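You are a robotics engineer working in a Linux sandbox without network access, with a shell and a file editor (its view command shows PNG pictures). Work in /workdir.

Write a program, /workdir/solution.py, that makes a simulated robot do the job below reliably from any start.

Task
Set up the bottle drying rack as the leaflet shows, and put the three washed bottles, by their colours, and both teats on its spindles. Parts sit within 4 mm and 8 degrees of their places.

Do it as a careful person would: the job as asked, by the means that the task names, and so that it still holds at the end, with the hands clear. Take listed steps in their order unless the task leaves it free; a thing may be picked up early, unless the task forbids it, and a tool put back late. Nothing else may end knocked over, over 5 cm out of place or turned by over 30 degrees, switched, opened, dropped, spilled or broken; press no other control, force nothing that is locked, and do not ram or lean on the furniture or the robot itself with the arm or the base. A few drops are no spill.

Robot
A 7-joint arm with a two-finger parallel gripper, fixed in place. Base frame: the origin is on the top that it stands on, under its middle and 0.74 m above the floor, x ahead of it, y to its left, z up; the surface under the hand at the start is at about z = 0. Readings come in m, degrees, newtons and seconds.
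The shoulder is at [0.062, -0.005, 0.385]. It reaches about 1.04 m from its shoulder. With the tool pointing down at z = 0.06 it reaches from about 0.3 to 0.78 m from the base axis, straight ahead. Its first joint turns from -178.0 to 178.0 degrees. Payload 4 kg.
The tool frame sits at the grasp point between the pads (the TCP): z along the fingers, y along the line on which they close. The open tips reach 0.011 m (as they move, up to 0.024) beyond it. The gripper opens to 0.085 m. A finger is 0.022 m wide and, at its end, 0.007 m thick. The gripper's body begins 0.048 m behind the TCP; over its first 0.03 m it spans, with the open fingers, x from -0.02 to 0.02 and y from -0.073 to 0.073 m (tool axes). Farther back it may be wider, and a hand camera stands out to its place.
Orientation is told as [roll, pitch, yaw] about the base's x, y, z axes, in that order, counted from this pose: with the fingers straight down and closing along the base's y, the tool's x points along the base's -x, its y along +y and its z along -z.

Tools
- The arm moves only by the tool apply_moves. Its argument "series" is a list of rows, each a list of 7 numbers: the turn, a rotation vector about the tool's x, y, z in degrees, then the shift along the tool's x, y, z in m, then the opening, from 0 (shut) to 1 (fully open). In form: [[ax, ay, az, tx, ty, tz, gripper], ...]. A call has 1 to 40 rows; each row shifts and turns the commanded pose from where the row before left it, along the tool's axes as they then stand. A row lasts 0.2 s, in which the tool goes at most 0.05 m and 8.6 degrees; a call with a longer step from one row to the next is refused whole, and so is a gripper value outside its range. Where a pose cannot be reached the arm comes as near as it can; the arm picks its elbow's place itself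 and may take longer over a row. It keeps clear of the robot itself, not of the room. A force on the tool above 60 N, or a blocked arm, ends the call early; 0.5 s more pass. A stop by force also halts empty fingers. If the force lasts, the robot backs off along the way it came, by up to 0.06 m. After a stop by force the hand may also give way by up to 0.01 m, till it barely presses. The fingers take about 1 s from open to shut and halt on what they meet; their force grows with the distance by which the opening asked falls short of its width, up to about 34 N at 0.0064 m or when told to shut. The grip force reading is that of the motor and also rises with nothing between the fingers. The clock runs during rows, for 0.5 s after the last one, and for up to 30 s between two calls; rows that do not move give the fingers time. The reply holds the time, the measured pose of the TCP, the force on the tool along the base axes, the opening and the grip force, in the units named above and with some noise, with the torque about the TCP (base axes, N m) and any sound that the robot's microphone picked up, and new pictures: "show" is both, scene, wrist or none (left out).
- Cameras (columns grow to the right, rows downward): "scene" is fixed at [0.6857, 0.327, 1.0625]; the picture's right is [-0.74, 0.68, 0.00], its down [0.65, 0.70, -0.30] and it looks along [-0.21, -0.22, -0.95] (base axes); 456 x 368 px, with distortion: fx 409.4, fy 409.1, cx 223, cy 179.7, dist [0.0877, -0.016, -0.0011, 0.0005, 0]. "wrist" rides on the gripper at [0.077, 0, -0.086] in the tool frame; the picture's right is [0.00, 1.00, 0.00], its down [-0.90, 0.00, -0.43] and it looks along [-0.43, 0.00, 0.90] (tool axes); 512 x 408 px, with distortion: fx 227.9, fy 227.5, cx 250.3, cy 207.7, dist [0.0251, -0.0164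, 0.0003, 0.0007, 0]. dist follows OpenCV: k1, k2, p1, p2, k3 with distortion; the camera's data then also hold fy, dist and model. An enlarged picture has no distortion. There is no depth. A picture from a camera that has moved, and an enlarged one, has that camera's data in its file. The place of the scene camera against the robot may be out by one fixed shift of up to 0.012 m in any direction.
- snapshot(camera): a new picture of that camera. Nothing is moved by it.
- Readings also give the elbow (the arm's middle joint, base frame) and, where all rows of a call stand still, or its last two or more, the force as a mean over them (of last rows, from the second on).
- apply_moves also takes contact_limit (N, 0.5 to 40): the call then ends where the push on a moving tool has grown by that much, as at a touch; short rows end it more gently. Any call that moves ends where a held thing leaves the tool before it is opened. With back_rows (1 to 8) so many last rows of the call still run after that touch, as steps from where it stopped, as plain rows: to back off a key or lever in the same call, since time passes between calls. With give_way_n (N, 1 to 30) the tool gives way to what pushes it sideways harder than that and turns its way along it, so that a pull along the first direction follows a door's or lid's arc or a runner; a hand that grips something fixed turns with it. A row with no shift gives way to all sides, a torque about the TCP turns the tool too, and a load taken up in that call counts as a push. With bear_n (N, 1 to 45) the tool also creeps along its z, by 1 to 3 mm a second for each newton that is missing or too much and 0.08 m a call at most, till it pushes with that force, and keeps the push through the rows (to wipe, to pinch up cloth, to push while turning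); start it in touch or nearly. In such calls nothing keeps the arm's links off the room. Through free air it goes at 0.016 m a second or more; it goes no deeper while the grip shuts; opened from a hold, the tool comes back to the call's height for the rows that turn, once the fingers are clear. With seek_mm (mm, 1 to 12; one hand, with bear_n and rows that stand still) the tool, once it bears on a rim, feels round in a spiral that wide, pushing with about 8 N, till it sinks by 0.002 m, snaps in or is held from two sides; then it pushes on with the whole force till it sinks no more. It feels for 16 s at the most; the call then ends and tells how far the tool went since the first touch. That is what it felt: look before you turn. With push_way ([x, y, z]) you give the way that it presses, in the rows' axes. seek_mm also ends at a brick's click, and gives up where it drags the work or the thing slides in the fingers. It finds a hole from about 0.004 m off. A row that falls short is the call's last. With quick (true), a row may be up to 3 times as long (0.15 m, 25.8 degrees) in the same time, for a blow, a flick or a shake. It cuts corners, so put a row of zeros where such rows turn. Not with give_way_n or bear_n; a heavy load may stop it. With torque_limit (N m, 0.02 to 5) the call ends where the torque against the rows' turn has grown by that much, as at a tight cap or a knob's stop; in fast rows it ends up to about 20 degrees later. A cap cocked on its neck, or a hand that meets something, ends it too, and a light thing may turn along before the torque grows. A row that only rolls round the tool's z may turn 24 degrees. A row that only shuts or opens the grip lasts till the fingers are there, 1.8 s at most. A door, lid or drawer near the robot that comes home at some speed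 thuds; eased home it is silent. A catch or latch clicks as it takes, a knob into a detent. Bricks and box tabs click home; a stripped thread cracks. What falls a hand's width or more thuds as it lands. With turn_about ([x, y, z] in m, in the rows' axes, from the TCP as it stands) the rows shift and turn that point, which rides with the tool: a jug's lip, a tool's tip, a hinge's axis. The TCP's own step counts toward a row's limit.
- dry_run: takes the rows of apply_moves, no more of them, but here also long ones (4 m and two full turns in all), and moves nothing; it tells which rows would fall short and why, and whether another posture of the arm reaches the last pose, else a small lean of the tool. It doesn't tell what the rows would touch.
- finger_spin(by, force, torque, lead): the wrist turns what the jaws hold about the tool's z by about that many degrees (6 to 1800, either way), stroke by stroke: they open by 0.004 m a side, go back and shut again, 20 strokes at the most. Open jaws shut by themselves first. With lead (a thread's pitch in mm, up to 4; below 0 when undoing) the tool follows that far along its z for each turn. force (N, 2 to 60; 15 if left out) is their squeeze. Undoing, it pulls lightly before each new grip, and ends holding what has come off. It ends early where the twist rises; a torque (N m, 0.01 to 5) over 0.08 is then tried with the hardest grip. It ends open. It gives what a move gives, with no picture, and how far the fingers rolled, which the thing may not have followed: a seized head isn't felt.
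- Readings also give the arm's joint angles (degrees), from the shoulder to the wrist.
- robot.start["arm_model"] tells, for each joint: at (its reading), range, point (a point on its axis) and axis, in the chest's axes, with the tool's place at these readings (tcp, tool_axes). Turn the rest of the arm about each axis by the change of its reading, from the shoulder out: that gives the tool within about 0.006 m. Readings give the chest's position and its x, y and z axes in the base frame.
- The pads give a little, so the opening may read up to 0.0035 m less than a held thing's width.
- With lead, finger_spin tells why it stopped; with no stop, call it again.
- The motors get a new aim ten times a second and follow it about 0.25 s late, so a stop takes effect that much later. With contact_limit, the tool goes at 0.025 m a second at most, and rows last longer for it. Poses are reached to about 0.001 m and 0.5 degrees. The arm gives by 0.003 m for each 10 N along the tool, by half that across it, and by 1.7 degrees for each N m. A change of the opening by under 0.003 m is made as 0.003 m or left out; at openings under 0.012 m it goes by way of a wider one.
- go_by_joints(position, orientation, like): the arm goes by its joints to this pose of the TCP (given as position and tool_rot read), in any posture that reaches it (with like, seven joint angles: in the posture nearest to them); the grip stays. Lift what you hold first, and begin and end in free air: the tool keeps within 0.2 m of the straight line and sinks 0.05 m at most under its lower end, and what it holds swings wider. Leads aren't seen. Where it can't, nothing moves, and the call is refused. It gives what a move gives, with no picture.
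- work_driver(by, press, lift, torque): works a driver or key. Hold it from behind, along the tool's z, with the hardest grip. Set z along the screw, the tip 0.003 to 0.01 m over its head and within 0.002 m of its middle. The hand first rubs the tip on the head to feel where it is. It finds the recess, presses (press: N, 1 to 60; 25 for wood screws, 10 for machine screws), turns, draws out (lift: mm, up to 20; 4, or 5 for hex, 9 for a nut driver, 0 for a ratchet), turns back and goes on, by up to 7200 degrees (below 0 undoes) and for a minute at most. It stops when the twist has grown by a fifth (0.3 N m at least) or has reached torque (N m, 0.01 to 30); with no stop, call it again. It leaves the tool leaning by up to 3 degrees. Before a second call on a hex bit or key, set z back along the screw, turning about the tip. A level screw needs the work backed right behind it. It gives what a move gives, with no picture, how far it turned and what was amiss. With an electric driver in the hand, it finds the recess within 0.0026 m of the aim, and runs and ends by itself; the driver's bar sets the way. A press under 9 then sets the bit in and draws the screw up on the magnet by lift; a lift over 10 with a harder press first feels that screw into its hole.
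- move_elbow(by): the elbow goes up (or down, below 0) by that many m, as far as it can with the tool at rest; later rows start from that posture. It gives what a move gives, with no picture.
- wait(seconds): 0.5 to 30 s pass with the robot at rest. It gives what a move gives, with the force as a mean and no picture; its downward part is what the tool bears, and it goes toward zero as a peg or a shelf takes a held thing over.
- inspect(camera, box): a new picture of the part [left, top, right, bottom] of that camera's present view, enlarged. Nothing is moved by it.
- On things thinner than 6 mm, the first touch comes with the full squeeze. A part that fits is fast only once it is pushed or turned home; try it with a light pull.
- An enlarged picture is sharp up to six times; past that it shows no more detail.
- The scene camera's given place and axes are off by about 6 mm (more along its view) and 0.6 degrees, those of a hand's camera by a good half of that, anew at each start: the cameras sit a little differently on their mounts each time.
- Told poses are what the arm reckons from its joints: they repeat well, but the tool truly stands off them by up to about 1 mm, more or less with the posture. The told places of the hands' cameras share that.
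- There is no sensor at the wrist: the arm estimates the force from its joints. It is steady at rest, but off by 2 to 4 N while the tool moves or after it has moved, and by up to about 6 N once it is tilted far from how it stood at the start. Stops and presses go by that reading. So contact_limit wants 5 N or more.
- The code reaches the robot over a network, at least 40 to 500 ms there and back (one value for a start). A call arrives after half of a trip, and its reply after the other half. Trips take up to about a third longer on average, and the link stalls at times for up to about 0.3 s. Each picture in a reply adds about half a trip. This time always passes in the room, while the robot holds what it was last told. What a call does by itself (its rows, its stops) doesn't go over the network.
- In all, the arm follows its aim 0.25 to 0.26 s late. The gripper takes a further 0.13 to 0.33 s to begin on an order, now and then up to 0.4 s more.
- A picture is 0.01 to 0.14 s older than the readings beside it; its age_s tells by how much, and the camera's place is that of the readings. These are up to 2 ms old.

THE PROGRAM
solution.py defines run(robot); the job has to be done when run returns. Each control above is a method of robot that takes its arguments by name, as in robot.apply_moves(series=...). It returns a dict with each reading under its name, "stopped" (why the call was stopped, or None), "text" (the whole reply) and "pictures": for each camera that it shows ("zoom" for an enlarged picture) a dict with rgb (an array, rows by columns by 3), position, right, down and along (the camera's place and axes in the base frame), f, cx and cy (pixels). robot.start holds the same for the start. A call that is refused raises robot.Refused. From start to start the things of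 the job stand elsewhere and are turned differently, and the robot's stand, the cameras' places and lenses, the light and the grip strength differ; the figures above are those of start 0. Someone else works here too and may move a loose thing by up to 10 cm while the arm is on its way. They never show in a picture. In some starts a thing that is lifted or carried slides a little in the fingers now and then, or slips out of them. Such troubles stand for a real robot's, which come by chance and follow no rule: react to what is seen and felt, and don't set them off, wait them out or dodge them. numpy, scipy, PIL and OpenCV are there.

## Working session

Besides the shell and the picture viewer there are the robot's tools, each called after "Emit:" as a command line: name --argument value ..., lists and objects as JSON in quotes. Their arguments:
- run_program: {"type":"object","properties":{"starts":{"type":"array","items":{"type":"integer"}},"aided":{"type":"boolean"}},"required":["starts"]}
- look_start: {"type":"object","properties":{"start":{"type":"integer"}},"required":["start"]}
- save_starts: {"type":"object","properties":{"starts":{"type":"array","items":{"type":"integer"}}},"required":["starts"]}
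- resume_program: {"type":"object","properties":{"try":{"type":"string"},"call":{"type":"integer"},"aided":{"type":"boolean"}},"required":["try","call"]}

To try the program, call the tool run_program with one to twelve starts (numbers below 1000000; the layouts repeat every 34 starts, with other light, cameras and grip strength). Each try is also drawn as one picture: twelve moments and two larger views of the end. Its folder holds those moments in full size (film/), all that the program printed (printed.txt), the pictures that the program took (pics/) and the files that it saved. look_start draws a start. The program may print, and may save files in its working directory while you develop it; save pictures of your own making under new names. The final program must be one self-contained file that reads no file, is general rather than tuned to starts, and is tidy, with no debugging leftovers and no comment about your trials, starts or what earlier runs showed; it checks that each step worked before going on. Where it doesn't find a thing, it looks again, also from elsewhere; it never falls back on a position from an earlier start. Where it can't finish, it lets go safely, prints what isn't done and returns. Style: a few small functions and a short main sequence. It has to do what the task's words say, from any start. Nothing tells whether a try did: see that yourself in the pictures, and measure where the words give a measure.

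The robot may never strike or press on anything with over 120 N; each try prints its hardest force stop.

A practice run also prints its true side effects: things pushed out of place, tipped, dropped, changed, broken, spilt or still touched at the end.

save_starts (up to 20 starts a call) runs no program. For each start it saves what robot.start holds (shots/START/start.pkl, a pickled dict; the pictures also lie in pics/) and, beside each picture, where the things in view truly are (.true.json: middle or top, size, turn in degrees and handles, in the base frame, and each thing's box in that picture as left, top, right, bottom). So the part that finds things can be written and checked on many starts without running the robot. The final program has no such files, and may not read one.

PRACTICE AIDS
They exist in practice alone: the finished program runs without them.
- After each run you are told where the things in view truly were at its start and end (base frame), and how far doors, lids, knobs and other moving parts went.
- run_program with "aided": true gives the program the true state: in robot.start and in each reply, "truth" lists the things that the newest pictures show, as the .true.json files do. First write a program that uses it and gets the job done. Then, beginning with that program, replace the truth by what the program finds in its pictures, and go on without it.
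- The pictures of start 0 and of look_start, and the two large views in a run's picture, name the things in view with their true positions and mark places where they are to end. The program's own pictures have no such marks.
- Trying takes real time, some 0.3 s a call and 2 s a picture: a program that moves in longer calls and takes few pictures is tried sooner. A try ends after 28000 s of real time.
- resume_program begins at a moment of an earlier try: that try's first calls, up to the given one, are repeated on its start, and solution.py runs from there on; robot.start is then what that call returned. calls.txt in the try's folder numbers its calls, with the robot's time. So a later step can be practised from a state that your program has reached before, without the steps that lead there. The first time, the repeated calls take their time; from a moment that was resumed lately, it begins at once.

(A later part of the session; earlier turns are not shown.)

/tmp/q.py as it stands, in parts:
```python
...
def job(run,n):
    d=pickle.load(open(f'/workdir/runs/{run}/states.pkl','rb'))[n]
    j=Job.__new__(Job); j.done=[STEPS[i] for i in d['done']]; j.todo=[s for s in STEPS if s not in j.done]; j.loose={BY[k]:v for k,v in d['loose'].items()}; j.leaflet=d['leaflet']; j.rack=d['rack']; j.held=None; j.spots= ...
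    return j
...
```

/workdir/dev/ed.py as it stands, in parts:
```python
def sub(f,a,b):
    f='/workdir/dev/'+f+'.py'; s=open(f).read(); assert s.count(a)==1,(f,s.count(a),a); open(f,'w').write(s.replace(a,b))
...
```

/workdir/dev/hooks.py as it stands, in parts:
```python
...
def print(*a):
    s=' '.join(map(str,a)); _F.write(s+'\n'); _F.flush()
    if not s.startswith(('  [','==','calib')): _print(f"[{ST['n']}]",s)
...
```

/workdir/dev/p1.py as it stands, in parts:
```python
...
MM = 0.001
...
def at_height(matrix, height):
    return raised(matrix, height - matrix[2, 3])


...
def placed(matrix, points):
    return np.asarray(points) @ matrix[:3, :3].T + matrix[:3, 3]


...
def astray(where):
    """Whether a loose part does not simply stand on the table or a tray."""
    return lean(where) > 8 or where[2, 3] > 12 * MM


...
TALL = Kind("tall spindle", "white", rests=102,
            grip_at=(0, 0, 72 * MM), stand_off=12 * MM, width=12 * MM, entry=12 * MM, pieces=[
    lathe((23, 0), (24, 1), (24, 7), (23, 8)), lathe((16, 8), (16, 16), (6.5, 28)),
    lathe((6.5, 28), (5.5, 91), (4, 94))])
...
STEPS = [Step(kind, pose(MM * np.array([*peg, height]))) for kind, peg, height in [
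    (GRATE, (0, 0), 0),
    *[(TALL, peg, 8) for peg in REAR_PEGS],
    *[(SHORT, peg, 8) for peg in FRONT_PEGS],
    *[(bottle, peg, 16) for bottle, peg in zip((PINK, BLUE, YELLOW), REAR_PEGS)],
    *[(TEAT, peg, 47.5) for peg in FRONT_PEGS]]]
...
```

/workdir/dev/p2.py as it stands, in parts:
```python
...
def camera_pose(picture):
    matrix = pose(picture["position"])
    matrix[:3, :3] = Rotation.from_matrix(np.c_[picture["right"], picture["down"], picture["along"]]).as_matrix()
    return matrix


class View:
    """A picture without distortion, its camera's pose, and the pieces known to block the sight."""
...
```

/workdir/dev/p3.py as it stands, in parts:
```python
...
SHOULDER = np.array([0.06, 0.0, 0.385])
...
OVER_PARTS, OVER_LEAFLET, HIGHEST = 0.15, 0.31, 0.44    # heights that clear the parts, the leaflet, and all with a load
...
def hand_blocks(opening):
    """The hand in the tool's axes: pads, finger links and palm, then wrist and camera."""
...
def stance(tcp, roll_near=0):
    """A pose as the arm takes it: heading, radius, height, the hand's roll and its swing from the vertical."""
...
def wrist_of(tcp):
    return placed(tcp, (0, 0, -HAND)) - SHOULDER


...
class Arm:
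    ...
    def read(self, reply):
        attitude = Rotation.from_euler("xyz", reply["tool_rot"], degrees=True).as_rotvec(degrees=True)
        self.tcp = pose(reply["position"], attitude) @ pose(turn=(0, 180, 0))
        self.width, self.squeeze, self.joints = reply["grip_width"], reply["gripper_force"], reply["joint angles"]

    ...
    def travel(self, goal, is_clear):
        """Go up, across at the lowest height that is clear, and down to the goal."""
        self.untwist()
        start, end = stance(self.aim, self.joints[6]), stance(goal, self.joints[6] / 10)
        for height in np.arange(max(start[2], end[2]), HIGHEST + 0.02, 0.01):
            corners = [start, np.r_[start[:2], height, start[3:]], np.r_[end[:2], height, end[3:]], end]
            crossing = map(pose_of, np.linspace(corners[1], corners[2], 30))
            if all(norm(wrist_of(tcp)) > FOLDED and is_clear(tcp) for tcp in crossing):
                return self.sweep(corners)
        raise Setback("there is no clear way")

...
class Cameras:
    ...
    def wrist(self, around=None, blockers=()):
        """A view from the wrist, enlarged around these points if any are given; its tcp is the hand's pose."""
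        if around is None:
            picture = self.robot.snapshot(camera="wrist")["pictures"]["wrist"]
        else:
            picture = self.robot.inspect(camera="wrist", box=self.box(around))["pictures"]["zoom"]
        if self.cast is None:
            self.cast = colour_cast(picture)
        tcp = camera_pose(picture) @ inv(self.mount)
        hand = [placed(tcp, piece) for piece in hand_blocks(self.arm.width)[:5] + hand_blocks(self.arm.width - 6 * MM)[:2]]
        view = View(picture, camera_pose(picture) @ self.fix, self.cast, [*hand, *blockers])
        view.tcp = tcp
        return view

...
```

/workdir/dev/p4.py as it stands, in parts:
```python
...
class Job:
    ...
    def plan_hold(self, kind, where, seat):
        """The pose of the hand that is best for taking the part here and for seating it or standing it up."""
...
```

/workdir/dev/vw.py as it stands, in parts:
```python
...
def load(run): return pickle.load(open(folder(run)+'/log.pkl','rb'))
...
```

```bash
cd /workdir; cat dev/p4.py; cat dev/hooks.py; cat dev/build.sh
```

```text
# ---------------------------------------------------------------- the job

# How far a guess may be off, along and about the axes.
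STANDING = (5 * MM, 5 * MM, 2 * MM, 0.1, 0.1, 2)
LYING_FLAT = (4 * MM, 4 * MM, 0.5 * MM, 0.1, 0.1, 2)
SEATED = (1.5 * MM, 1.5 * MM, 1 * MM, 1, 1, 1)
FREE = (5 * MM, 5 * MM, 5 * MM, 2, 2, 2)
TUMBLED = (5 * MM, 5 * MM, 5 * MM, 6, 6, 6)

TILTS = (0, 10, -10, 18, -18, 26, -26, 34, 42, 50)
NUDGES = MM * np.array([(0, 0, 0), (0, 0, 0), (-2, 0, 0), (2, 0, 0)])    # where to try a seat, in the tool's axes
TRAY_RIM, GRATE_TOP = 14 * MM, 22 * MM
HOME, FAR_FROM_HOME = 4.5 * MM, 30 * MM    # how far above its reckoned seat a part may come to a stop


class Job:
    def __init__(self, robot):
        self.arm = Arm(robot)
        self.cameras = Cameras(robot, self.arm)
        self.todo, self.done = list(STEPS), []
        self.loose = {kind: [] for kind, _ in STEPS}
        self.phantoms = {kind: [] for kind, _ in STEPS}    # where a close look showed no such part
        self.leaflet = None
        self.rack = None      # the pose of the seated grate, or the one that it will have
        self.held = None      # the part in the fingers and its pose in the tool's axes
        self.spots = []       # where parts have stood, as (kind, pose)
        self.calibrated = False

    # ---- what stands where

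    def base(self):
        return self.rack @ inv(GRATE_IN_BASE)

    def things(self, but=None):
        """Everything known on the table as (kind, pose), except what stands at the pose but."""
        things = [(kind, where) for kind, poses in self.loose.items() for where in poses]
        things += [(kind, self.rack @ seat) for kind, seat in self.done]
        things += [(BASE, self.base())] if self.rack is not None else []
        things += [(LEAFLET, raised(self.leaflet, 0.015))] if self.leaflet is not None else []
        return [(kind, where) for kind, where in things if but is None or apart(where, but) > 5 * MM]

    def cloud(self, but=None):
        return np.vstack([STAND, *[placed(where, kind.cloud) for kind, where in self.things(but)]])

    def on_table(self, point, view):
        """Whether a part seen there is within reach, and not just a drawing on the leaflet."""
        leaflet = [] if self.leaflet is None else [rim_of(placed(self.leaflet, LEAFLET.points), view.eye)]
        return 0.15 < norm((point - SHOULDER)[:2]) < 1.0 and clear_of(leaflet, [point - view.eye])[0]

    def in_rack(self, point):
        return self.rack is not None and (abs(placed(inv(self.rack), point)[:2]) < (0.125, 0.08)).all()

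    def left(self, kind):
        """How many parts of this kind must be loose."""
        return sum(kind is other for other, _ in self.todo) - (self.held is not None and self.held[0] is kind)

    def doubts(self, kind, where):
        return sum(overlap(kind, where, place) for place in self.phantoms[kind])

    def note(self, view):
        """Bring the list of loose parts up to date with those that stand in this view."""
        for kind, known in self.loose.items():
            seen = [where for where in (search(kind, view) if self.left(kind) else [])
                    if self.on_table(where[:3, 3], view) and not self.in_rack(where[:3, 3])]
            known = sorted(known, key=lambda where: view.holds(where[:3, 3]))
            ranked = sorted([*filter(astray, known), *seen, *known], key=lambda where: self.doubts(kind, where))
            self.loose[kind] = distinct(ranked, kind)[:self.left(kind)]

    def note_fallen(self, kind, view):
        """Note a part that this view shows fallen over or fallen onto the rack; tell whether it shows one."""
        known = [where for other, where in self.things() if other is kind]
        for floor, rest in ((FLOOR, fallen(kind)), (GRATE_TOP, fallen(kind)), (GRATE_TOP, UPRIGHT)):
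            for where in search(kind, view, floor, rest):
                middle = placed(where, kind.middle)
                if (self.on_table(middle, view) and self.in_rack(middle) == (floor == GRATE_TOP)
                        and not any(overlap(kind, where, other) for other in known) and self.doubts(kind, where) < 2
                        and match(kind, [where], view, TUMBLED) is not None):
                    self.loose[kind].insert(0, where)
                    return True
        return False

    def note_base(self, view):
        """Take the base's place from this view; tell whether it shows the base."""
        found = search(BASE, view, floor=0)
        if found:
            self.rack = found[0] @ GRATE_IN_BASE
        return bool(found)

    def look_around(self, satisfied):
        """Look with both cameras, and again with the arm elsewhere, till a view satisfies."""
        view = self.cameras.scene()
        middle = heading(view.eye - view.camera[:3, 2] * view.eye[2] / view.camera[2, 2] - SHOULDER)
        for turn in (None, -40, 40, 0, -75, 75):
            if turn is not None:
                self.travel(pose_of([np.clip(middle + turn, -95, 95), 0.5, 0.36, 0, 0, -15]))
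            for view in [view] if turn is None else [self.cameras.scene(), self.cameras.wrist()]:
                if satisfied(view):
                    return True
        return False

    # ---- moving

    def travel(self, goal):
        cloud, hand = self.cloud(), hand_blocks(max(self.arm.opening, self.arm.width))
        load = [(hand, np.eye(4))]
        if self.held:
            kind, hold = self.held
            load.append(([box_of(kind)], hold))
        least = OVER_LEAFLET if self.leaflet is None else OVER_PARTS
        if norm((goal - self.arm.aim)[:2, 3]) < 0.02 and norm(turn_of(inv(goal) @ self.arm.aim)) < 5:
            return self.arm.go(goal)

        def is_clear(tcp):
            return all(placed(tcp @ part, blocks)[..., 2].min() > least and gap(blocks, tcp @ part, cloud) > 18 * MM
                       for blocks, part in load)

        self.arm.travel(goal, is_clear)

    def lookout(self, where, roll, height=0.33, aside=0.0):
        """A pose from which the wrist camera looks down on this place."""
        facing = heading(where[:3, 3] - SHOULDER) + roll
        return hand_pose(where[:3, 3] + height * UP, facing) @ pose((0.2 * height - 0.077, aside, 0.086))

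    def best_turn(self, kind, where, hold):
        """The roomiest pose of the hand that holds the part so at this place, with its rating."""
        cloud, hand = self.cloud(but=where), hand_blocks(kind.width + kind.spare)
        cloud = cloud[norm(cloud[:, :2] - where[:2, 3], axis=1) < 0.3]
        options = [(-np.inf, None)]
        for angle in range(0, 360, 15) if spins_freely(kind, where) else [0]:
            tcp = spun(where, angle) @ inv(hold)
            if reachable(tcp) and reachable(raised(tcp, OVER_PARTS + 0.01 - bottom_of(kind, where))):
                room = min(gap(hand, tcp, cloud), placed(tcp, hand[2:])[..., 2].min() - TRAY_RIM)
                sight = gap([block((30, 80), (-20, 20), (-90, -20))], tcp, cloud)
                twist, wrist = abs(stance(tcp)[3]), wrist_of(tcp)
                cramped = max(0.3 - norm(wrist[:2]), 0) + max(0.25 - wrist[0], 0)    # the elbow would swing back
                options.append((0.1 * min(sight, 0.05) - 0.012 * np.exp(-room / (4 * MM)) - 0.05 * cramped
                                - 1e-5 * twist - 2e-4 * max(twist - 135, 0), tcp))
        return max(options, key=lambda option: option[0])

    def best_spot(self, kind, hold):
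        """The pose of the hand that stands the part, held so, where it is easy to take again, with its rating."""
        cloud, options = self.cloud(), [(-np.inf, None)]
        for other, spot in self.spots:
            if other.size > kind.size - 3 * MM and gap([box_of(kind)], spot, cloud) > 0:
                setting, goal = self.best_turn(kind, spot, hold)
                taking, _ = self.best_turn(kind, spot, hold_for(kind, spot, 0, 0))
                options.append((setting + max(taking, -0.05), goal))
        return max(options, key=lambda option: option[0])

    def plan_hold(self, kind, where, seat):
        """The pose of the hand that is best for taking the part here and for seating it or standing it up."""
        options = [(-np.inf, None)]
        for tilt, facing in product(TILTS, [0] if spins_freely(kind, where) else [0, 180]):
            hold = hold_for(kind, where, facing, tilt)
            taking, grasp = self.best_turn(kind, where, hold)
            if grasp is not None:
                setting, _ = (self.best_spot(kind, hold) if lean(where) > 45
                              else self.best_turn(kind, self.rack @ seat, hold))
                options.append((taking + setting - (4e-4 if kind.round else 7e-4) * slant(hold), grasp))
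        return max(options, key=lambda option: option[0])[1]

    def plan_look(self, kind, guess, seat):
        """A pose from which to measure a loose part: if possible, right over the one for taking it."""
        grasp = None if astray(guess) else self.plan_hold(kind, guess, seat)
        if grasp is not None:
            return at_height(grasp, OVER_PARTS + 0.04)
        offset = (placed(guess, kind.middle) - SHOULDER)[:2]
        radius, swing = np.clip(norm(offset) - 0.05, 0.3, 0.7), np.interp(norm(offset), (0.6, 0.9), (-10, -40))
        return pose_of([heading(offset), radius, OVER_PARTS + 0.04, 0, 0, swing])

    # ---- measuring

    def look_at(self, kind, where):
        """A close view of a thing, which knows the other things that may hide it."""
        eye = (self.arm.tcp @ self.cameras.mount)[:3, 3]
        farthest = norm(where[:2, 3] - eye[:2]) if kind.round else np.inf
        others = [(other, place) for other, place in self.things() if other.round
                  and norm(place[:2, 3] - where[:2, 3]) > 0.02 and norm(place[:2, 3] - eye[:2]) < farthest]
        if self.held:
            others.append((self.held[0], self.arm.tcp @ self.held[1]))
        blockers = [placed(place, piece) for other, place in others for piece in other.body]
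        return self.cameras.wrist(placed(where, kind.points), blockers)

    def measure_rack(self, kind):
        """Measure the rack's pose by the base or by the grate in it; tell whether it is there."""
        offset = GRATE_IN_BASE if kind is BASE else np.eye(4)
        guess = self.rack @ inv(offset)
        where = match(kind, [guess], self.look_at(kind, guess), LYING_FLAT)
        if where is not None:
            self.rack = at_height(where @ offset, GRATE_IN_BASE[2, 3])
        return where is not None

    def measure_held(self):
        """Measure how the part lies in the fingers, where it may have slid down."""
        kind, hold = self.held
        view = self.cameras.wrist(placed(self.arm.tcp @ hold, kind.points))
        frame = view.tcp @ np.diag([1, min(self.arm.width / kind.width, 1) if kind.soft else 1, 1, 1])
        guesses = [raised(frame @ hold, -slide * MM) for slide in ((0,) if kind.soft else (0, 7, 14))]
        slack = (3 * MM, 1 * MM, (0.3 if kind.soft else 3) * MM, 0.2, kind.swing, 0.3)
        where = match(kind, guesses, view, slack, frame, favour=0.06)
        if where is None:
            raise Setback(f"the {kind.name} is not in the fingers as it was")
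        self.held = kind, inv(frame) @ where

    def measure_loose(self, kind, guess):
        view = self.look_at(kind, guess)
        guesses = [guess] if kind.round and lean(guess) < 45 else [guess, spun(guess, 180, kind.middle)]
        where = match(kind, guesses, view, TUMBLED if astray(guess) else STANDING)
        if where is not None and kind in LOOKALIKE:
            own, other = (fit(model, where, view, STANDING)[1] for model in (kind, LOOKALIKE[kind]))
            return where if own > other else None
        return where

    def measure_seated(self, kind, seat):
        """The pose in which the wrist camera, from where it is, sees the part on its seat, or None."""
        self.measure_rack(BASE if kind is GRATE else GRATE)
        goal = self.rack @ seat
        sight = unit((self.arm.tcp @ self.cameras.mount)[:3, 3] - placed(goal, kind.middle))
        if sight[2] > np.cos(np.radians(kind.side_view)):
            return None
        cocked = [spun(goal, angle) @ pose((4 * MM, 0, 4 * MM), (0, 15, 0)) for angle in range(0, 360, 45)]
        return match(kind, [goal, *cocked] if kind.side_view else [goal], self.look_at(kind, goal), SEATED, favour=0.04)

    def sits(self, step, where):
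        return (where is not None and norm(placed(where - self.rack @ step.seat, step.kind.middle)) < 4 * MM
                and lean(where) < (6 if step.kind.round else 2.5))

    # ---- taking stock

    def calibrate(self):
        """See the base from all sides, and correct the wrist camera's place so that the views agree."""
        sightings = []
        for roll, height, aside in ((-135, 0.31, 0.05), (-45, 0.25, -0.04), (45, 0.31, 0.05), (135, 0.25, -0.04)):
            self.travel(self.lookout(self.base(), roll, height, aside))
            wide = self.cameras.wrist()
            self.note_base(wide)
            view = self.look_at(BASE, self.base())
            where = match(BASE, [self.base()], view, FREE)
            if where is None:
                raise Setback("the base is not where it was")
            self.cameras.cast += tint_over(BASE, where, view)
            if sightings:
                self.note(wide)
            sightings.append((view.camera @ inv(self.cameras.fix), inv(view.camera) @ where))
        corners = block((-110, 110), (-65, 65), [25])

        def disagreement(x):
            fix, base = pose(x[:3] * MM, x[3:6]), pose((*x[6:8] * MM, 0), x[8] * UP) @ self.base()
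            misses = [placed(camera @ fix @ seen, corners) - placed(base, corners) for camera, seen in sightings]
            return np.r_[np.ravel(misses) / MM, x[:6] * (0.1, 0.1, 0.1, 1, 1, 1)]

        result = least_squares(disagreement, np.zeros(9))
        if np.std(result.fun) > 1.2:
            raise Setback("the views of the base disagree")
        self.cameras.fix, self.calibrated = pose(result.x[:3] * MM, result.x[3:6]), True
        self.rack = pose((*result.x[6:8] * MM, 0), result.x[8] * UP) @ self.rack

    def survey(self):
        """Find the leaflet, the base and the loose parts."""
        def fixtures_found(view):
            self.leaflet = next(iter(search(LEAFLET, view)), None) if self.leaflet is None else self.leaflet
            self.note_base(view)
            self.note(view)
            return self.leaflet is not None and self.rack is not None

        if not self.look_around(fixtures_found) and self.rack is None:
            raise Setback("the drip base is nowhere to be seen")
        self.calibrate()

    def uncovered(self):
        """The steps done whose parts have nothing on them."""
        return [step for step in self.done
                if not any(kind.round and covers(where, self.rack @ step.seat) for kind, where in self.things())]

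    def check(self, steps):
        """Find the rack again, and take back each of these steps whose part is not seen on its seat from any side."""
        askew = {}
        self.arm.grip(FULL_OPENING)
        for roll in (45, -45, -135, 135):
            self.travel(hand_pose(placed(self.rack, 0.17 * UP), heading(self.rack[:3, 3] - SHOULDER) + roll))
            if not self.measure_rack(BASE):
                if not self.note_base(self.cameras.wrist()):
                    self.look_around(self.note_base)
                raise Setback("the rack is not where it was")
            seen = {step: self.measure_seated(*step) for step in steps}
            askew.update({step: where for step, where in seen.items() if where is not None})
            steps = [step for step in steps if not self.sits(step, seen[step])]
            if not steps:
                return
        for step in steps:
            self.done.remove(step)
            self.loose[step.kind][:0] = [askew[step]] if step in askew else []
        self.todo = [step for step in STEPS if step not in self.done]
        raise Setback(f"the {steps[0].kind.name} is not on its seat")

    # ---- the steps

    def find(self, kind):
        """Look for the loose parts of this kind that are not known: for standing ones first, then for a fallen one."""
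        def all_known():
            return sum(not self.doubts(kind, where) for where in self.loose[kind]) >= self.left(kind)

        if not all_known() and not self.look_around(lambda view: self.note(view) or all_known()):
            self.look_around(lambda view: self.note_fallen(kind, view))

    def approach(self, kind, seat):
        """Find a loose part and stand over it with open fingers; return its pose and the hand's to take it."""
        for _ in range(6):
            self.find(kind)
            if not self.loose[kind]:
                break
            guess = max(self.loose[kind], key=lambda where: apart(where, self.rack @ seat) < 0.03)    # one in the way
            self.travel(self.plan_look(kind, guess, seat))
            self.note(wide := self.cameras.wrist())
            nearest = min(self.loose[kind], key=lambda where: apart(where, guess))
            self.loose[kind] = [other for other in self.loose[kind] if other is not nearest]
            if (where := self.measure_loose(kind, nearest)) is None:
                self.phantoms[kind].append(guess)
                self.note_fallen(kind, wide)
                continue
            self.loose[kind].insert(0, where)
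            if (grasp := self.plan_hold(kind, where, seat)) is not None:
                self.arm.grip(kind.width + kind.spare)
                self.travel(at_height(grasp, max(top_of(kind, where) + 0.035, grasp[2, 3] + 0.02)))
                return where, grasp
        raise Setback(f"no {kind.name} was found within reach")

    def pick(self, kind, seat):
        guess, grasp = self.approach(kind, seat)
        where = self.measure_loose(kind, guess)
        if where is None:
            raise Setback(f"the {kind.name} has been moved")
        grasp = where @ inv(guess) @ grasp
        self.arm.go(at_height(grasp, self.arm.tcp[2, 3] - 5 * MM))
        self.arm.lower_to(grasp[2, 3])
        if apart(self.arm.tcp, grasp) > 4 * MM:
            raise Setback(f"the fingers met something on the way to the {kind.name}")
        if kind.soft:
            self.arm.pinch(kind.width)
        else:
            self.arm.grip(0)
        if not self.arm.holds(kind.width):
            raise Setback(f"the fingers did not close on the {kind.name}")
        hold = inv(self.arm.tcp) @ where
        hold[1, 3] -= placed(hold, kind.grip_at)[1]
        self.held = kind, hold
        if not astray(where):
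            self.spots.append((kind, where))
        del self.loose[kind][0]

    def hover(self, seat, height, landmark):
        """Hold the part so high over its seat (the grate a little aside, to see past it) and measure the rack."""
        kind, hold = self.held
        goal = raised(self.rack @ seat @ inv(hold), height)
        aside = 0.035 * self.rack[:3, 1] + 0.025 * unit(goal[:3, 0] * (1, 1, 0))
        self.travel(pose(aside) @ goal if kind is GRATE else goal)
        if not self.measure_rack(landmark):
            raise Setback("the rack is not where it was")

    def press_home(self, goal):
        """Lower the held part, wriggling it where it catches; return how far above the goal the hand stays."""
        (kind, hold), before = self.held, np.inf
        while True:
            self.arm.lower_to(goal[2, 3] - 3 * MM)
            left = self.arm.tcp[2, 3] - goal[2, 3]
            if not HOME < left < min(before - 1.5 * MM, FAR_FROM_HOME):
                return left
            self.arm.wriggle(hold[:3, 3], 10 if kind.round else 0.5)
            before = left

    def put(self, kind, seat):
        """Bring the held part over its seat and lower it; where it stops short, lift it, look and try again."""
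        _, goal = self.best_turn(kind, self.rack @ seat, self.held[1])
        if goal is None:
            raise Setback(f"the {kind.name} cannot be brought to its seat as it is held")
        seat = inv(self.rack) @ goal @ self.held[1]
        if kind is not GRATE:
            self.hover(seat, OVER_PARTS - (self.rack @ seat)[2, 3], BASE)
        for nudge in NUDGES:
            self.hover(seat, kind.entry + 0.022, BASE if kind is GRATE else GRATE)
            self.measure_held()
            goal = self.rack @ seat @ inv(self.held[1]) @ pose(nudge)
            self.arm.settle(raised(goal, kind.entry + 6 * MM), self.held[1][:3, 3])
            left = self.press_home(goal)
            if left <= HOME:
                return self.release()
            if left > FAR_FROM_HOME:
                break
        raise Setback(f"the {kind.name} does not go home")

    def release(self):
        (kind, hold), self.held = self.held, None
        self.arm.grip(kind.width + kind.spare)
        self.arm.rise_to(top_of(kind, self.arm.tcp @ hold) + 0.06)

    def park(self):
        """Stand the held part on a free spot."""
        kind, hold = self.held
        _, goal = self.best_spot(kind, hold)
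        if goal is None:
            raise Setback(f"there is no place to set the {kind.name} down")
        self.spots = [(other, spot) for other, spot in self.spots if apart(spot, goal @ hold) > 0.01]
        self.travel(raised(goal, 0.03))
        self.arm.lower_to(goal[2, 3] - 15 * MM)
        self.loose[kind].insert(0, goal @ hold)
        self.release()

    def mount(self, step):
        self.pick(*step)
        if step.kind.round and slant(self.held[1]) > 14:    # it would hide its seat: take it anew, upright
            self.park()
            self.pick(*step)
        self.put(*step)
        self.todo.remove(step)
        self.done.append(step)
        if not self.sits(step, self.measure_seated(*step)):
            self.check([step])

    def recover(self):
        """Get clear with empty fingers; a part that is still held is set down first."""
        self.arm.grip(self.arm.opening)
        if self.held and self.arm.holds(self.held[0].width):
            self.park()
        self.held = None
        self.arm.grip(max(self.arm.opening, self.arm.width + 14 * MM))
        self.arm.rise_to(OVER_PARTS + 0.03)

    def let_go(self):
        """Lower what is held till it touches something, and leave it there."""
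        if self.held:
            kind, hold = self.held
            self.arm.lower_to(self.arm.tcp[2, 3] - bottom_of(kind, self.arm.tcp @ hold) - 5 * MM)
            self.release()

    def work(self):
        """Take stock, mount what is still to be mounted, and check the whole."""
        if self.calibrated:
            self.check(self.uncovered())
        else:
            self.survey()
        while self.todo:
            self.mount(self.todo[0])
        self.check(self.uncovered())


def succeeds(robot, action):
    try:
        action()
    except (Setback, robot.Refused) as setback:
        print(f"Setback: {setback}")
        return False
    return True


def run(robot):
    job = Job(robot)
    for _ in range(15):
        if succeeds(robot, job.work):
            print("The rack is set up, with the bottles and teats on it.")
            return
        if not any(succeeds(robot, job.recover) for _ in range(4)):
            succeeds(robot, job.let_go)
            break
    print("Not done:", ", ".join(kind.name for kind, _ in job.todo) or "the final check")


# ======== DEV HOOKS
import pickle, time, traceback, sys, base64, re
np.set_printoptions(precision=1, suppress=True, linewidth=200)
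KEY={BASE:'drip base',GRATE:'rack grate',TALL:'tall',SHORT:'short',TEAT:'teat',PINK:'pink',BLUE:'blue',YELLOW:'yellow',LEAFLET:'leaflet'}
BYNAME={k.name:k for k in KEY}
_print=print; _F=open('dev.txt','w')
def print(*a):
    s=' '.join(map(str,a)); _F.write(s+'\n'); _F.flush()
    if not s.startswith(('  [','==','calib')): _print(f"[{ST['n']}]",s)
LOG=[]; ST=dict(truth=[],t=0,n=0,pic=None)
def _truth_err(kind,W):
    T=[t for t in ST['truth'] if KEY.get(kind,'rack grate') in t['name']]
    if not T: return 'unseen'
    mid=kind.middle+((0,-.01,0) if kind is BASE else 0); c=placed(W,mid)
    t=min(T,key=lambda t:norm(c-t['centre'])); e=(c-t['centre'])*1e3
    return f"err {e} lean {lean(W):.1f}/{t['tilt']}"+('' if kind.round else f" yaw {wrap(heading(W[:3,0])-t['yaw']):.1f}")
class Proxy:
    def __init__(s,r):
        s._r=r; s.start=r.start; s.Refused=r.Refused
        if 'wrist' not in (s.start.get('pictures') or {}): s.start=r.snapshot(camera='wrist') | {k:v for k,v in r.start.items() if k not in('pictures',)}
    def __getattr__(s,name):
        f=getattr(s._r,name)
        def g(**k):
            r=f(**k); ST['n']+=1; ST['t']=r.get('time',ST['t'])
            if r.get('pictures'):
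                ST['pic']=list(r['pictures'].values())[0]; t=r.get('truth') or []; ST['truth']=t['things'] if isinstance(t,dict) else t
            if 'seek_mm' in k: print(f"  [{ST['n']}] seek {r['stopped']}")
            elif r.get('stopped') and 'by as much as was asked' not in r['stopped']: print(f"t={ST['t']} STOP",r['stopped'][:120],np.array(r['position'])*1e3)
            m=re.search(r'so far: (\d+) N',r.get('text',''))
            if m: ST['press']=int(m[1])
            if name=='go_by_joints': print('untwist from',ST['elb'][-1][8:])
            if name in('apply_moves','move_elbow'):
                snd=[l for l in r['text'].split('\n') if 'sound' in l or 'heard' in l]
                if snd: print(f"  [{ST['n']}] t={ST['t']}",snd)
                ST['last']=r; e=np.array(r['elbow'])-SHOULDER; p=np.array(r['position'])-SHOULDER; w=wrist_of(pose(r['position'],Rotation.from_euler('xyz',r['tool_rot'],degrees=True).as_rotvec(degrees=True))@pose(turn=(0,180,0)))
                ST.setdefault('elb',[]).append((ST['n'],*np.array(r['elbow'])*1e3,e@np.cross(UP,unit(w*(1,1,0)))*1e3,*w*1e3,*r['joint angles']))
            return r
        return g
_fit=fit
def fit(*a,**k):
    r=_fit(*a,**k); ST['fit']=r; return r
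_match=match
def match(kind,guesses,v,slack,*a,**k):
    r=_match(kind,guesses,v,slack,*a,**k); W,s=ST['fit']; guess=guesses[0]
    who=sys._getframe(1).f_code.co_name
    print(f"  [{ST['n']}] {who:13s} {kind.name:13s} sup {s:.2f} moved {(W-guess)[:3,3]*1e3} {_truth_err(kind,W)}")
    if who=='measure_held':
        T=[t for t in ST['truth'] if KEY[kind] in t['name']]; c=placed(guess,kind.middle)
        if T:
            t=min(T,key=lambda t:norm(c-t['centre'])); d=(t['centre']-c)@v.tcp[:3,:3]*1e3
            if norm(d)>4.5 or abs(t['tilt']-lean(guess))>2.5: print('  [slide',kind.name,d,'tilt',t['tilt'],'fit',_truth_err(kind,W),'%.2f'%s)
    LOG.append(dict(n=ST['n'],who=who,kind=kind.name,guess=guess,W=W,sup=s,pic=ST['pic'],camera=v.camera,tcp=getattr(v,'tcp',None),blocked=v.blocked,cast=ST['job'].cameras.cast.copy(),truth=ST['truth'],slack=slack))
    return r
_settle=Arm.settle
def settle(self,goal,point):
    n=ST['n']; _settle(self,goal,point); print(f"  [{ST['n']}] settle {ST['n']-n} miss(tool) {placed(self.tcp-goal,point)@goal[:3,:3]*1e3}"); ST['settled']=True
Arm.settle=settle
_lower=Arm.lower_to
def lower_to(self,h):
    _lower(self,h); L=ST['last']; left=(self.tcp[2,3]-h)*1e3
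    print(f"  [{ST['n']}] lower left {left:.1f} F {L['contact_force']} stop {bool(L['stopped'])} stance {stance(self.tcp)*(1,1e3,1e3,1,1,1)} j {np.round(self.joints)}")
    if left>7.5 and ST['job'].held and sys._getframe(1).f_code.co_name=='press_home': ST.setdefault('jams',[]).append(f"{ST['job'].held[0].name.split()[0]}{left-3:.0f}@{ST['n']}")
Arm.lower_to=lower_to
_grip=Arm.grip
def grip(self,o):
    r=_grip(self,o)
    if o<self.width+.0005: print(f"  [{ST['n']}] grip {self.width*1e3:.1f} {ST['last']['gripper_force']}")
    return r
Arm.grip=grip
def _dump(j):
    d=dict(n=ST['n'],done=[[i for i,s in enumerate(STEPS) if s is t][0] for t in j.done],loose={k.name:v for k,v in j.loose.items()},leaflet=j.leaflet,rack=j.rack,
           held=j.held and (j.held[0].name,j.held[1]),fix=j.cameras.fix,cast=j.cameras.cast,opening=j.arm.opening,spots=[(k.name,w) for k,w in j.spots])
    ST.setdefault('states',{})[ST['n']]=d
def _load(j,d):
    j.done=[STEPS[i] for i in d['done']]; j.todo=[s for i,s in enumerate(STEPS) if i not in d['done']]; j.loose={BYNAME[k]:v for k,v in d['loose'].items()}
    j.leaflet=d['leaflet']; j.rack=d['rack']; j.held=d['held'] and (BYNAME[d['held'][0]],d['held'][1]); j.cameras.fix=d['fix']; j.cameras.cast=d['cast']; j.arm.opening=d['opening']; ST['n']=d['n']; j.spots=[(BYNAME[k],w) for k,w in d['spots']]
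_init=Job.__init__
def init(self,robot): _init(self,robot); ST['job']=self
Job.__init__=init
_mount=Job.mount
def mount(self,*a):
    _dump(self); print(f"== {self.todo[0].kind.name} t={ST['t']} call {ST['n']}"); return _mount(self,*a)
Job.mount=mount
_recover=Job.recover
def recover(self,*a):
    _dump(self); return _recover(self,*a)
Job.recover=recover
_survey=Job.survey
def survey(self):
    if 'RESUME' not in globals(): return _survey(self)
    _load(self,pickle.loads(base64.b64decode(RESUME))); self.calibrated=True
    if RESUME_RECOVER: raise Setback('resumed')
Job.survey=survey
_ls=least_squares
def least_squares(f,x):
    r=_ls(f,x); print('calib',r.x.round(2).tolist(),'std %.2f'%np.std(r.fun)); return r
_run=run
def run(robot):
    try: _run(Proxy(robot))
    except Exception: print(traceback.format_exc()[-400:])
    finally:
        pickle.dump(LOG,open('log.pkl','wb')); E=np.array(ST['elb']); np.save('elb.npy',E); print('elbow minx %.0f minz %.0f side %.0f..%.0f'%(E[:,1].min(),E[:,3].min(),E[:,4].min(),E[:,4].max())); pickle.dump(ST.get('states'),open('states.pkl','wb')); print('end t',ST['t'],'press',ST.get('press'),'done',len(ST['job'].done),'jams',*ST.get('jams',[]))
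#!/bin/bash
cd /workdir; cat dev/p1.py dev/p2.py dev/p3.py dev/p4.py > solution.py
[ "$1" = dev ] && cat dev/hooks.py >> solution.py
python3 -c "import ast;ast.parse(open('solution.py').read())" && wc -l solution.py
```

```bash
cd /workdir; cat dev/ed.py; cat /tmp/q.py; python3 - <<'E'
import numpy as np,glob
# wrist horizontal distance stats over recent runs
for f in sorted(glob.glob('runs/03[689]_start*/elb.npy')):
    E=np.load(f); r=np.hypot(E[:,5],E[:,6]); print(f.split('/')[1], 'min wrist r %.0f'%r.min(), 'min j2 %.0f'%E[:,9].min(), 'elbx %.0f'%E[:,1].min())
E
```

```text
def sub(f,a,b):
    f='/workdir/dev/'+f+'.py'; s=open(f).read(); assert s.count(a)==1,(f,s.count(a),a); open(f,'w').write(s.replace(a,b))
def between(f,a,b,new):
    f='/workdir/dev/'+f+'.py'; s=open(f).read(); i=s.index(a); j=s.index(b,i) if b else len(s); open(f,'w').write(s[:i]+new+s[j:])
import pickle,types
exec(''.join(open(f'/workdir/dev/p{i}.py').read() for i in (1,2,3,4)))
np.set_printoptions(precision=3,suppress=True,linewidth=200)
BY={k.name:k for k in (BASE,GRATE,TALL,SHORT,TEAT,PINK,BLUE,YELLOW)}
def job(run,n):
    d=pickle.load(open(f'/workdir/runs/{run}/states.pkl','rb'))[n]
    j=Job.__new__(Job); j.done=[STEPS[i] for i in d['done']]; j.todo=[s for s in STEPS if s not in j.done]; j.loose={BY[k]:v for k,v in d['loose'].items()}; j.leaflet=d['leaflet']; j.rack=d['rack']; j.held=None; j.spots=[(BY[k],w) for k,w in d['spots']]
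    return j
if __name__=='__main__':
  j=job('036_start106',13); g=j.loose[GRATE][0]; print(g[:3,3],heading(g[:3,0]))
  for where in (g,spun(g,180)):
    for tilt,facing in product(TILTS,[0,180]):
        hold=hold_for(GRATE,where,facing,tilt); a,grasp=j.best_turn(GRATE,where,hold); b,goal=j.best_turn(GRATE,j.rack,hold)
        if grasp is not None: print(tilt,facing,round(a,4),round(b,4),round(a+b-4e-4*slant(hold),4),stance(grasp),wrist_of(grasp), None if goal is None else stance(goal)[3].round())
    print()
036_start103 min wrist r 268 min j2 19 elbx 114
036_start104 min wrist r 269 min j2 20 elbx 205
036_start106 min wrist r 277 min j2 27 elbx -175
036_start107 min wrist r 259 min j2 19 elbx 77
036_start109 min wrist r 277 min j2 15 elbx 145
036_start110 min wrist r 295 min j2 20 elbx 104
036_start111 min wrist r 266 min j2 16 elbx 25
036_start113 min wrist r 266 min j2 18 elbx 97
036_start115 min wrist r 257 min j2 19 elbx 191
036_start119 min wrist r 293 min j2 16 elbx 126
036_start126 min wrist r 276 min j2 20 elbx 49
036_start127 min wrist r 258 min j2 18 elbx 44
038_start106 min wrist r 265 min j2 -15 elbx -41
038_start128 min wrist r 338 min j2 23 elbx 151
038_start130 min wrist r 262 min j2 18 elbx 150
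038_start131 min wrist r 270 min j2 20 elbx 102
038_start132 min wrist r 212 min j2 18 elbx 182
038_start133 min wrist r 266 min j2 20 elbx 136
038_start134 min wrist r 278 min j2 20 elbx 59
038_start135 min wrist r 273 min j2 20 elbx 85
039_start106 min wrist r 266 min j2 19 elbx 107
039_start112 min wrist r 273 min j2 22 elbx 54
039_start127 min wrist r 262 min j2 18 elbx 133
039_start128 min wrist r 335 min j2 23 elbx 152
039_start131 min wrist r 268 min j2 19 elbx 116
039_start132 min wrist r 240 min j2 -63 elbx 51
```

```bash
cd /workdir; grep -n "" runs/039_start132/dev.txt | sed -n 1,45p | cut -c1-190; python3 - <<'E'
exec(open('/tmp/q.py').read().split("if __name__")[0])
j=job('039_start132',39)
for w in j.loose[TALL]:
    g=j.plan_hold(TALL,w,STEPS[1].seat); print(w[:3,3], None if g is None else (stance(g), wrist_of(g), wrist_of(at_height(g,0.19))))
E=np.load('runs/039_start132/elb.npy'); print(E[(E[:,0]>36)&(E[:,0]<56)].round(0))
E
```

```text
1:  [6] calibrate     drip base     sup 1.00 moved [-1.1  0.1 -0.4] err [ 1.9 -0.1 -0.9] lean 0.3/0 yaw 0.4
2:  [9] calibrate     drip base     sup 1.00 moved [ 0.  -0.3 -0.7] err [-1.3  1.7 -1.3] lean 0.3/0 yaw 0.4
3:  [13] calibrate     drip base     sup 1.00 moved [ 0.1 -1.  -0.4] err [-3.3 -1.1 -0.9] lean 0.4/0 yaw 0.4
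4:  [17] calibrate     drip base     sup 1.00 moved [ 0.5 -0.5 -0.5] err [-0.9 -2.7 -1. ] lean 0.5/0 yaw 0.4
5:calib [0.81, -0.15, -0.94, 0.29, 0.12, 0.19, 0.34, 3.79, -0.24] std 0.17
6:== grate t=32.1 call 17
7:  [20] measure_loose grate         sup 1.00 moved [-0.4 -0.2  1.1] err [-0.5 -0.8 -0.9] lean 0.0/0 yaw 0.1
8:  [21] grip 28.3 0.2
9:  [23] measure_loose grate         sup 1.00 moved [-0.1  0.   0.1] err [-0.7 -0.7 -0.8] lean 0.1/0 yaw 0.1
10:  [25] lower left 0.8 F [0.0, 0.0, 0.7] stop False stance [-39.8 319.9  40.   -4.7  -0.1   0.2] j [-39.  48.   2. 130. -40.   2.  35.]
11:  [26] grip 14.1 27.4
12:  [29] measure_rack  drip base     sup 1.00 moved [-0.   0.7  0. ] err [-0.9  0.2 -0.5] lean 0.0/0 yaw 0.2
13:  [30] measure_held  grate         sup 0.99 moved [-0.1 -0.9 -0.8] err [-0.9  0.1 -0.9] lean 0.3/0 yaw -0.3
14:  [34] settle 4 miss(tool) [ 0.5 -0.3  0.3]
15:  [35] lower left 1.3 F [0.0, -0.2, 5.0] stop False stance [  -0.1  437.7   49.1 -134.7    0.1    0.3] j [  12.   51.   18.  109.  -36.   25. -102.]
16:  [36] grip 28.3 0.2
17:  [38] measure_rack  drip base     sup 1.00 moved [ 0.  -0.7 -0.5] err [-0.9 -0.6 -1. ] lean 0.0/0 yaw 0.2
18:  [39] measure_seated grate         sup 0.88 moved [-0.6  1.  -0.8] err [-0.6 -0.5 -0.8] lean 0.2/0 yaw 0.2
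19:== tall spindle t=70.2 call 39
20:  [44] measure_loose tall spindle  sup 0.24 moved [-3.3 -0.3 -0.2] err [-360.6 -124.1   -2.2] lean 0.0/0
21:  [44] note_fallen   tall spindle  sup 0.41 moved [ 2.8 -4.3  0.4] err [-353.8 -139.2  -34.2] lean 102.8/0
22:untwist from (152.8, -34.1, 140.7, 70.4, -10.9, 94.7, 110.9)
23:Setback: the arm fell short
24:  [50] grip 28.3 0.1
25:  [51] grip 42.4 0.0
26:  [52] grip 84.8 0.1
27:  [54] measure_rack  drip base     sup 1.00 moved [-0.1 -0.   0. ] err [-1.  -0.6 -0.5] lean 0.0/0 yaw 0.2
28:  [55] measure_rack  drip base     sup 1.00 moved [ 0.1 -0.   0. ] err [-0.9 -0.7 -0.4] lean 0.0/0 yaw 0.2
29:  [56] measure_seated grate         sup 0.91 moved [-0.8  0.8 -0.4] err [-0.8 -0.8 -0.4] lean 0.0/0 yaw 0.3
30:== tall spindle t=110.0 call 56
31:  [59] measure_loose tall spindle  sup 0.98 moved [ 0.3 -0.5  1.4] err [-0.7 -0.8 -0.6] lean 0.1/0
32:  [60] grip 26.5 0.0
33:  [62] measure_loose tall spindle  sup 0.97 moved [-0.1  0.   0.2] err [-0.8 -0.7 -0.3] lean 0.2/0
34:  [64] lower left 0.3 F [0.4, 0.1, 2.2] stop False stance [  6.3 629.4  88.    5.7   0.2   0. ] j [ 9. 62.  6. 63. -7. 55. 10.]
35:  [65] grip 11.5 28.0
36:  [67] measure_rack  drip base     sup 1.00 moved [-0.1  0.2  0. ] err [-1.  -0.5 -0.5] lean 0.0/0 yaw 0.2
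37:  [69] measure_rack  grate         sup 0.95 moved [-0.9  0.7 -0.5] err [-1.  -0.8 -0.5] lean 0.0/0 yaw 0.2
38:  [70] measure_held  tall spindle  sup 0.86 moved [ 1.4  0.7 -0. ] err [-0.2 -0.7 -0.7] lean 0.3/0
39:  [71] settle 1 miss(tool) [ 0.2 -0.3  1. ]
40:  [72] lower left 2.6 F [-0.6, -0.7, 0.8] stop True stance [ -1.9 342.  105.   -0.8   0.2  -0.8] j [  0.  38.   4. 128. -10.  14.  10.]
41:  [73] grip 26.5 0.0
42:  [75] measure_rack  grate         sup 0.99 moved [-0.2 -0.4 -0.3] err [-1.2 -0.1 -0.3] lean 0.0/0 yaw 0.3
43:  [76] measure_seated tall spindle  sup 0.78 moved [-0.4 -0.5 -0.2] err [-0.6 -1.2 -0.2] lean 0.4/0
44:== tall spindle t=142.2 call 76
45:  [79] measure_loose tall spindle  sup 0.97 moved [-0.1 -0.3  1.7] err [-0.4 -0.8 -0.3] lean 0.1/0
[0.226 0.052 0.002] (array([ 15.259,   0.176,   0.09 , 104.741,  -0.   , -34.   ]), array([ 0.256, -0.104, -0.038]), array([ 0.256, -0.104,  0.062]))
[0.688 0.068 0.002] (array([ 6.144,  0.631,  0.086, -6.144, -0.   ,  0.   ]), array([0.628, 0.068, 0.011]), array([0.628, 0.068, 0.115]))
[0.633 0.121 0.002] (array([11.968,  0.586,  0.086, 93.032, -0.   ,  0.   ]), array([0.573, 0.121, 0.011]), array([0.573, 0.121, 0.115]))
[[  37.  348.   70.  684.   71.  435.   -1.   31.   15.   44.   22.  109.  -31.   32. -107.]
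 [  40.   51. -304.  676. -274.  213. -110.  180.   86.  -47.   76.  136.   18.   55.   73.]
 [  41.  180. -353.  580. -282.  256. -104.   61.  107.  -63.  100.  139.   41.   51.   80.]
 [  42.  236. -114.  750.  -39.  256. -104.   61.  142.  -30.  166.  138.  -19.   42.  161.]
 [  46.  111.  -50.  800.  -27.  255. -104.  182.  121.  -10.  144.  130.  -16.   70.  151.]
 [  47.  274.  -91.  736.  -78.  521.  -32.  312.  153.  -34.  141.   70.  -11.   95.  111.]
 [  49.  418.   36.  603.   -6.  634.   74.  364.    7.   59.    4.    4.   -4.  118.   -5.]
 [  50.  418.   36.  604.   -6.  634.   74.  364.    7.   59.    4.    4.   -4.  118.   -5.]
 [  51.  418.   36.  604.   -6.  634.   74.  364.    7.   59.    4.    4.   -4.  118.   -5.]
 [  52.  418.   36.  604.   -6.  634.   74.  364.    7.   59.    4.    4.   -4.  118.   -5.]
 [  53.  285.   -7.  740.  -19.  415.   22.  107.   -0.   32.   -5.  110.    4.   38.   42.]]
```

```bash
cd /workdir; grep -ho "stance \[ *[-0-9.]* *[0-9.]*" runs/03[3-9]_start*/dev.txt | awk '{print $NF}' | sort -n | head -20 | tr '\n' ' '; python3 - <<'E'
import sys; sys.path.insert(0,'dev')
from ed import *
sub('p4','''if possible, right over the one for taking it."""
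        grasp = None if astray(guess) else self.plan_hold(kind, guess, seat)
        if grasp is not None:
            return at_height(grasp, OVER_PARTS + 0.04)
        offset = (placed(guess, kind.middle) - SHOULDER)[:2]
''','''if that is easy, right over the one for taking it."""
        offset = (placed(guess, kind.middle) - SHOULDER)[:2]
        grasp = None if astray(guess) or norm(offset) < 0.26 else self.plan_hold(kind, guess, seat)
        if grasp is not None:
            return at_height(grasp, OVER_PARTS + 0.04)
''')
sub('p3','np.arange(max(start[2], end[2]), HIGHEST','np.arange(max(min(start[2], OVER_LEAFLET), end[2]), HIGHEST')
E
bash dev/build.sh dev; awk 'length>120{print FILENAME": "FNR": "length}' dev/p[1-4].py; python3 -m pyflakes dev/p1.py 2>&1 | head -3
```

```text
194.1 196.6 231.7 232.3 237.1 243. 247.8 250. 258. 259. 259.7 261.9 262.2 262.6 263. 263.8 265.3 265.7 266.3 266.7 1270 solution.py
dev/p3.py: 226: 123
python3.13: No module named pyflakes
```

```bash
cd /workdir; grep -H "stance \[ *[-0-9.]* *\(19\|2[0-5]\)[0-9]\." runs/03[3-9]_start*/dev.txt | cut -c1-200; python3 - <<'E'
import sys; sys.path.insert(0,'dev')
from ed import *
sub('p3','''        hand = [placed(tcp, piece) for piece in hand_blocks(self.arm.width)[:5] + hand_blocks(self.arm.width - 6 * MM)[:2]]
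        view = View(picture, camera_pose(picture) @ self.fix, self.cast, [*hand, *blockers])
''','''        hand = hand_blocks(self.arm.width)[:5] + hand_blocks(self.arm.width - 6 * MM)[:2]
        view = View(picture, camera_pose(picture) @ self.fix, self.cast, [*placed(tcp, hand), *blockers])
''')
E
bash dev/build.sh dev
```

```text
runs/035_start21/dev.txt:  [202] lower left -0.6 F [2.2, -1.7, -0.2] stop False stance [ 37.6 243.   95.3  -7.8  -0.   10.3] j7 -53.4
runs/036_start104/dev.txt:  [173] lower left -0.0 F [-0.9, 1.3, -0.2] stop False stance [ 43.2 237.1  95.5 -11.2  -0.2  10. ] j7 -24.9
runs/036_start109/dev.txt:  [254] lower left 0.2 F [0.4, -0.8, 4.1] stop False stance [-51.3 232.3  59.7 -24.5  -0.   10.1] j7 14.0
runs/036_start115/dev.txt:  [39] lower left 0.5 F [-0.2, 0.6, 0.2] stop False stance [  2.7 258.   88.2 -31.6   0.1   0. ] j7 -57.7
runs/036_start115/dev.txt:  [165] lower left 0.0 F [-1.3, 0.2, 0.4] stop False stance [ 20.6 196.6  97.1   3.2   0.1  18. ] j7 -25.6
runs/036_start119/dev.txt:  [253] lower left -0.4 F [0.7, 1.4, -0.7] stop False stance [ -3.8 250.   59.3  -9.6   0.1  10.1] j7 1.5
runs/038_start132/dev.txt:  [263] lower left -0.2 F [-0.6, -1.4, 1.7] stop False stance [-19.7 259.   57.5 -93.8   0.1  -0.1] j [-22.  46.  -3. 142. -18.  -8. -76.]
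runs/038_start133/dev.txt:  [42] lower left -0.7 F [-3.0, 1.7, 0.6] stop False stance [ 10.7 247.8  88.2 -30.1   0.4  10.2] j [ 10.  40.   7. 136. -33.  16.   9.]
runs/038_start133/dev.txt:  [169] lower left -0.3 F [-2.6, 3.5, 0.4] stop False stance [ 31.6 194.1  96.8 -12.3   0.1  18. ] j [ 30.  40.   4. 137. -14.  21.   6.]
runs/039_start106/dev.txt:  [255] lower left -0.8 F [1.5, 1.6, -0.4] stop False stance [-50.8 231.7  58.8 -20.2  -0.   10.2] j [-54.  46.   1. 138. -28.   7.  12.]
runs/039_start132/dev.txt:  [263] lower left 0.4 F [0.5, -1.2, 0.9] stop False stance [ -19.6  259.7   58.7 -100.1    0.2   -0.3] j [-28.  46. -11. 142. -48. -12. -52.]
1270 solution.py
```

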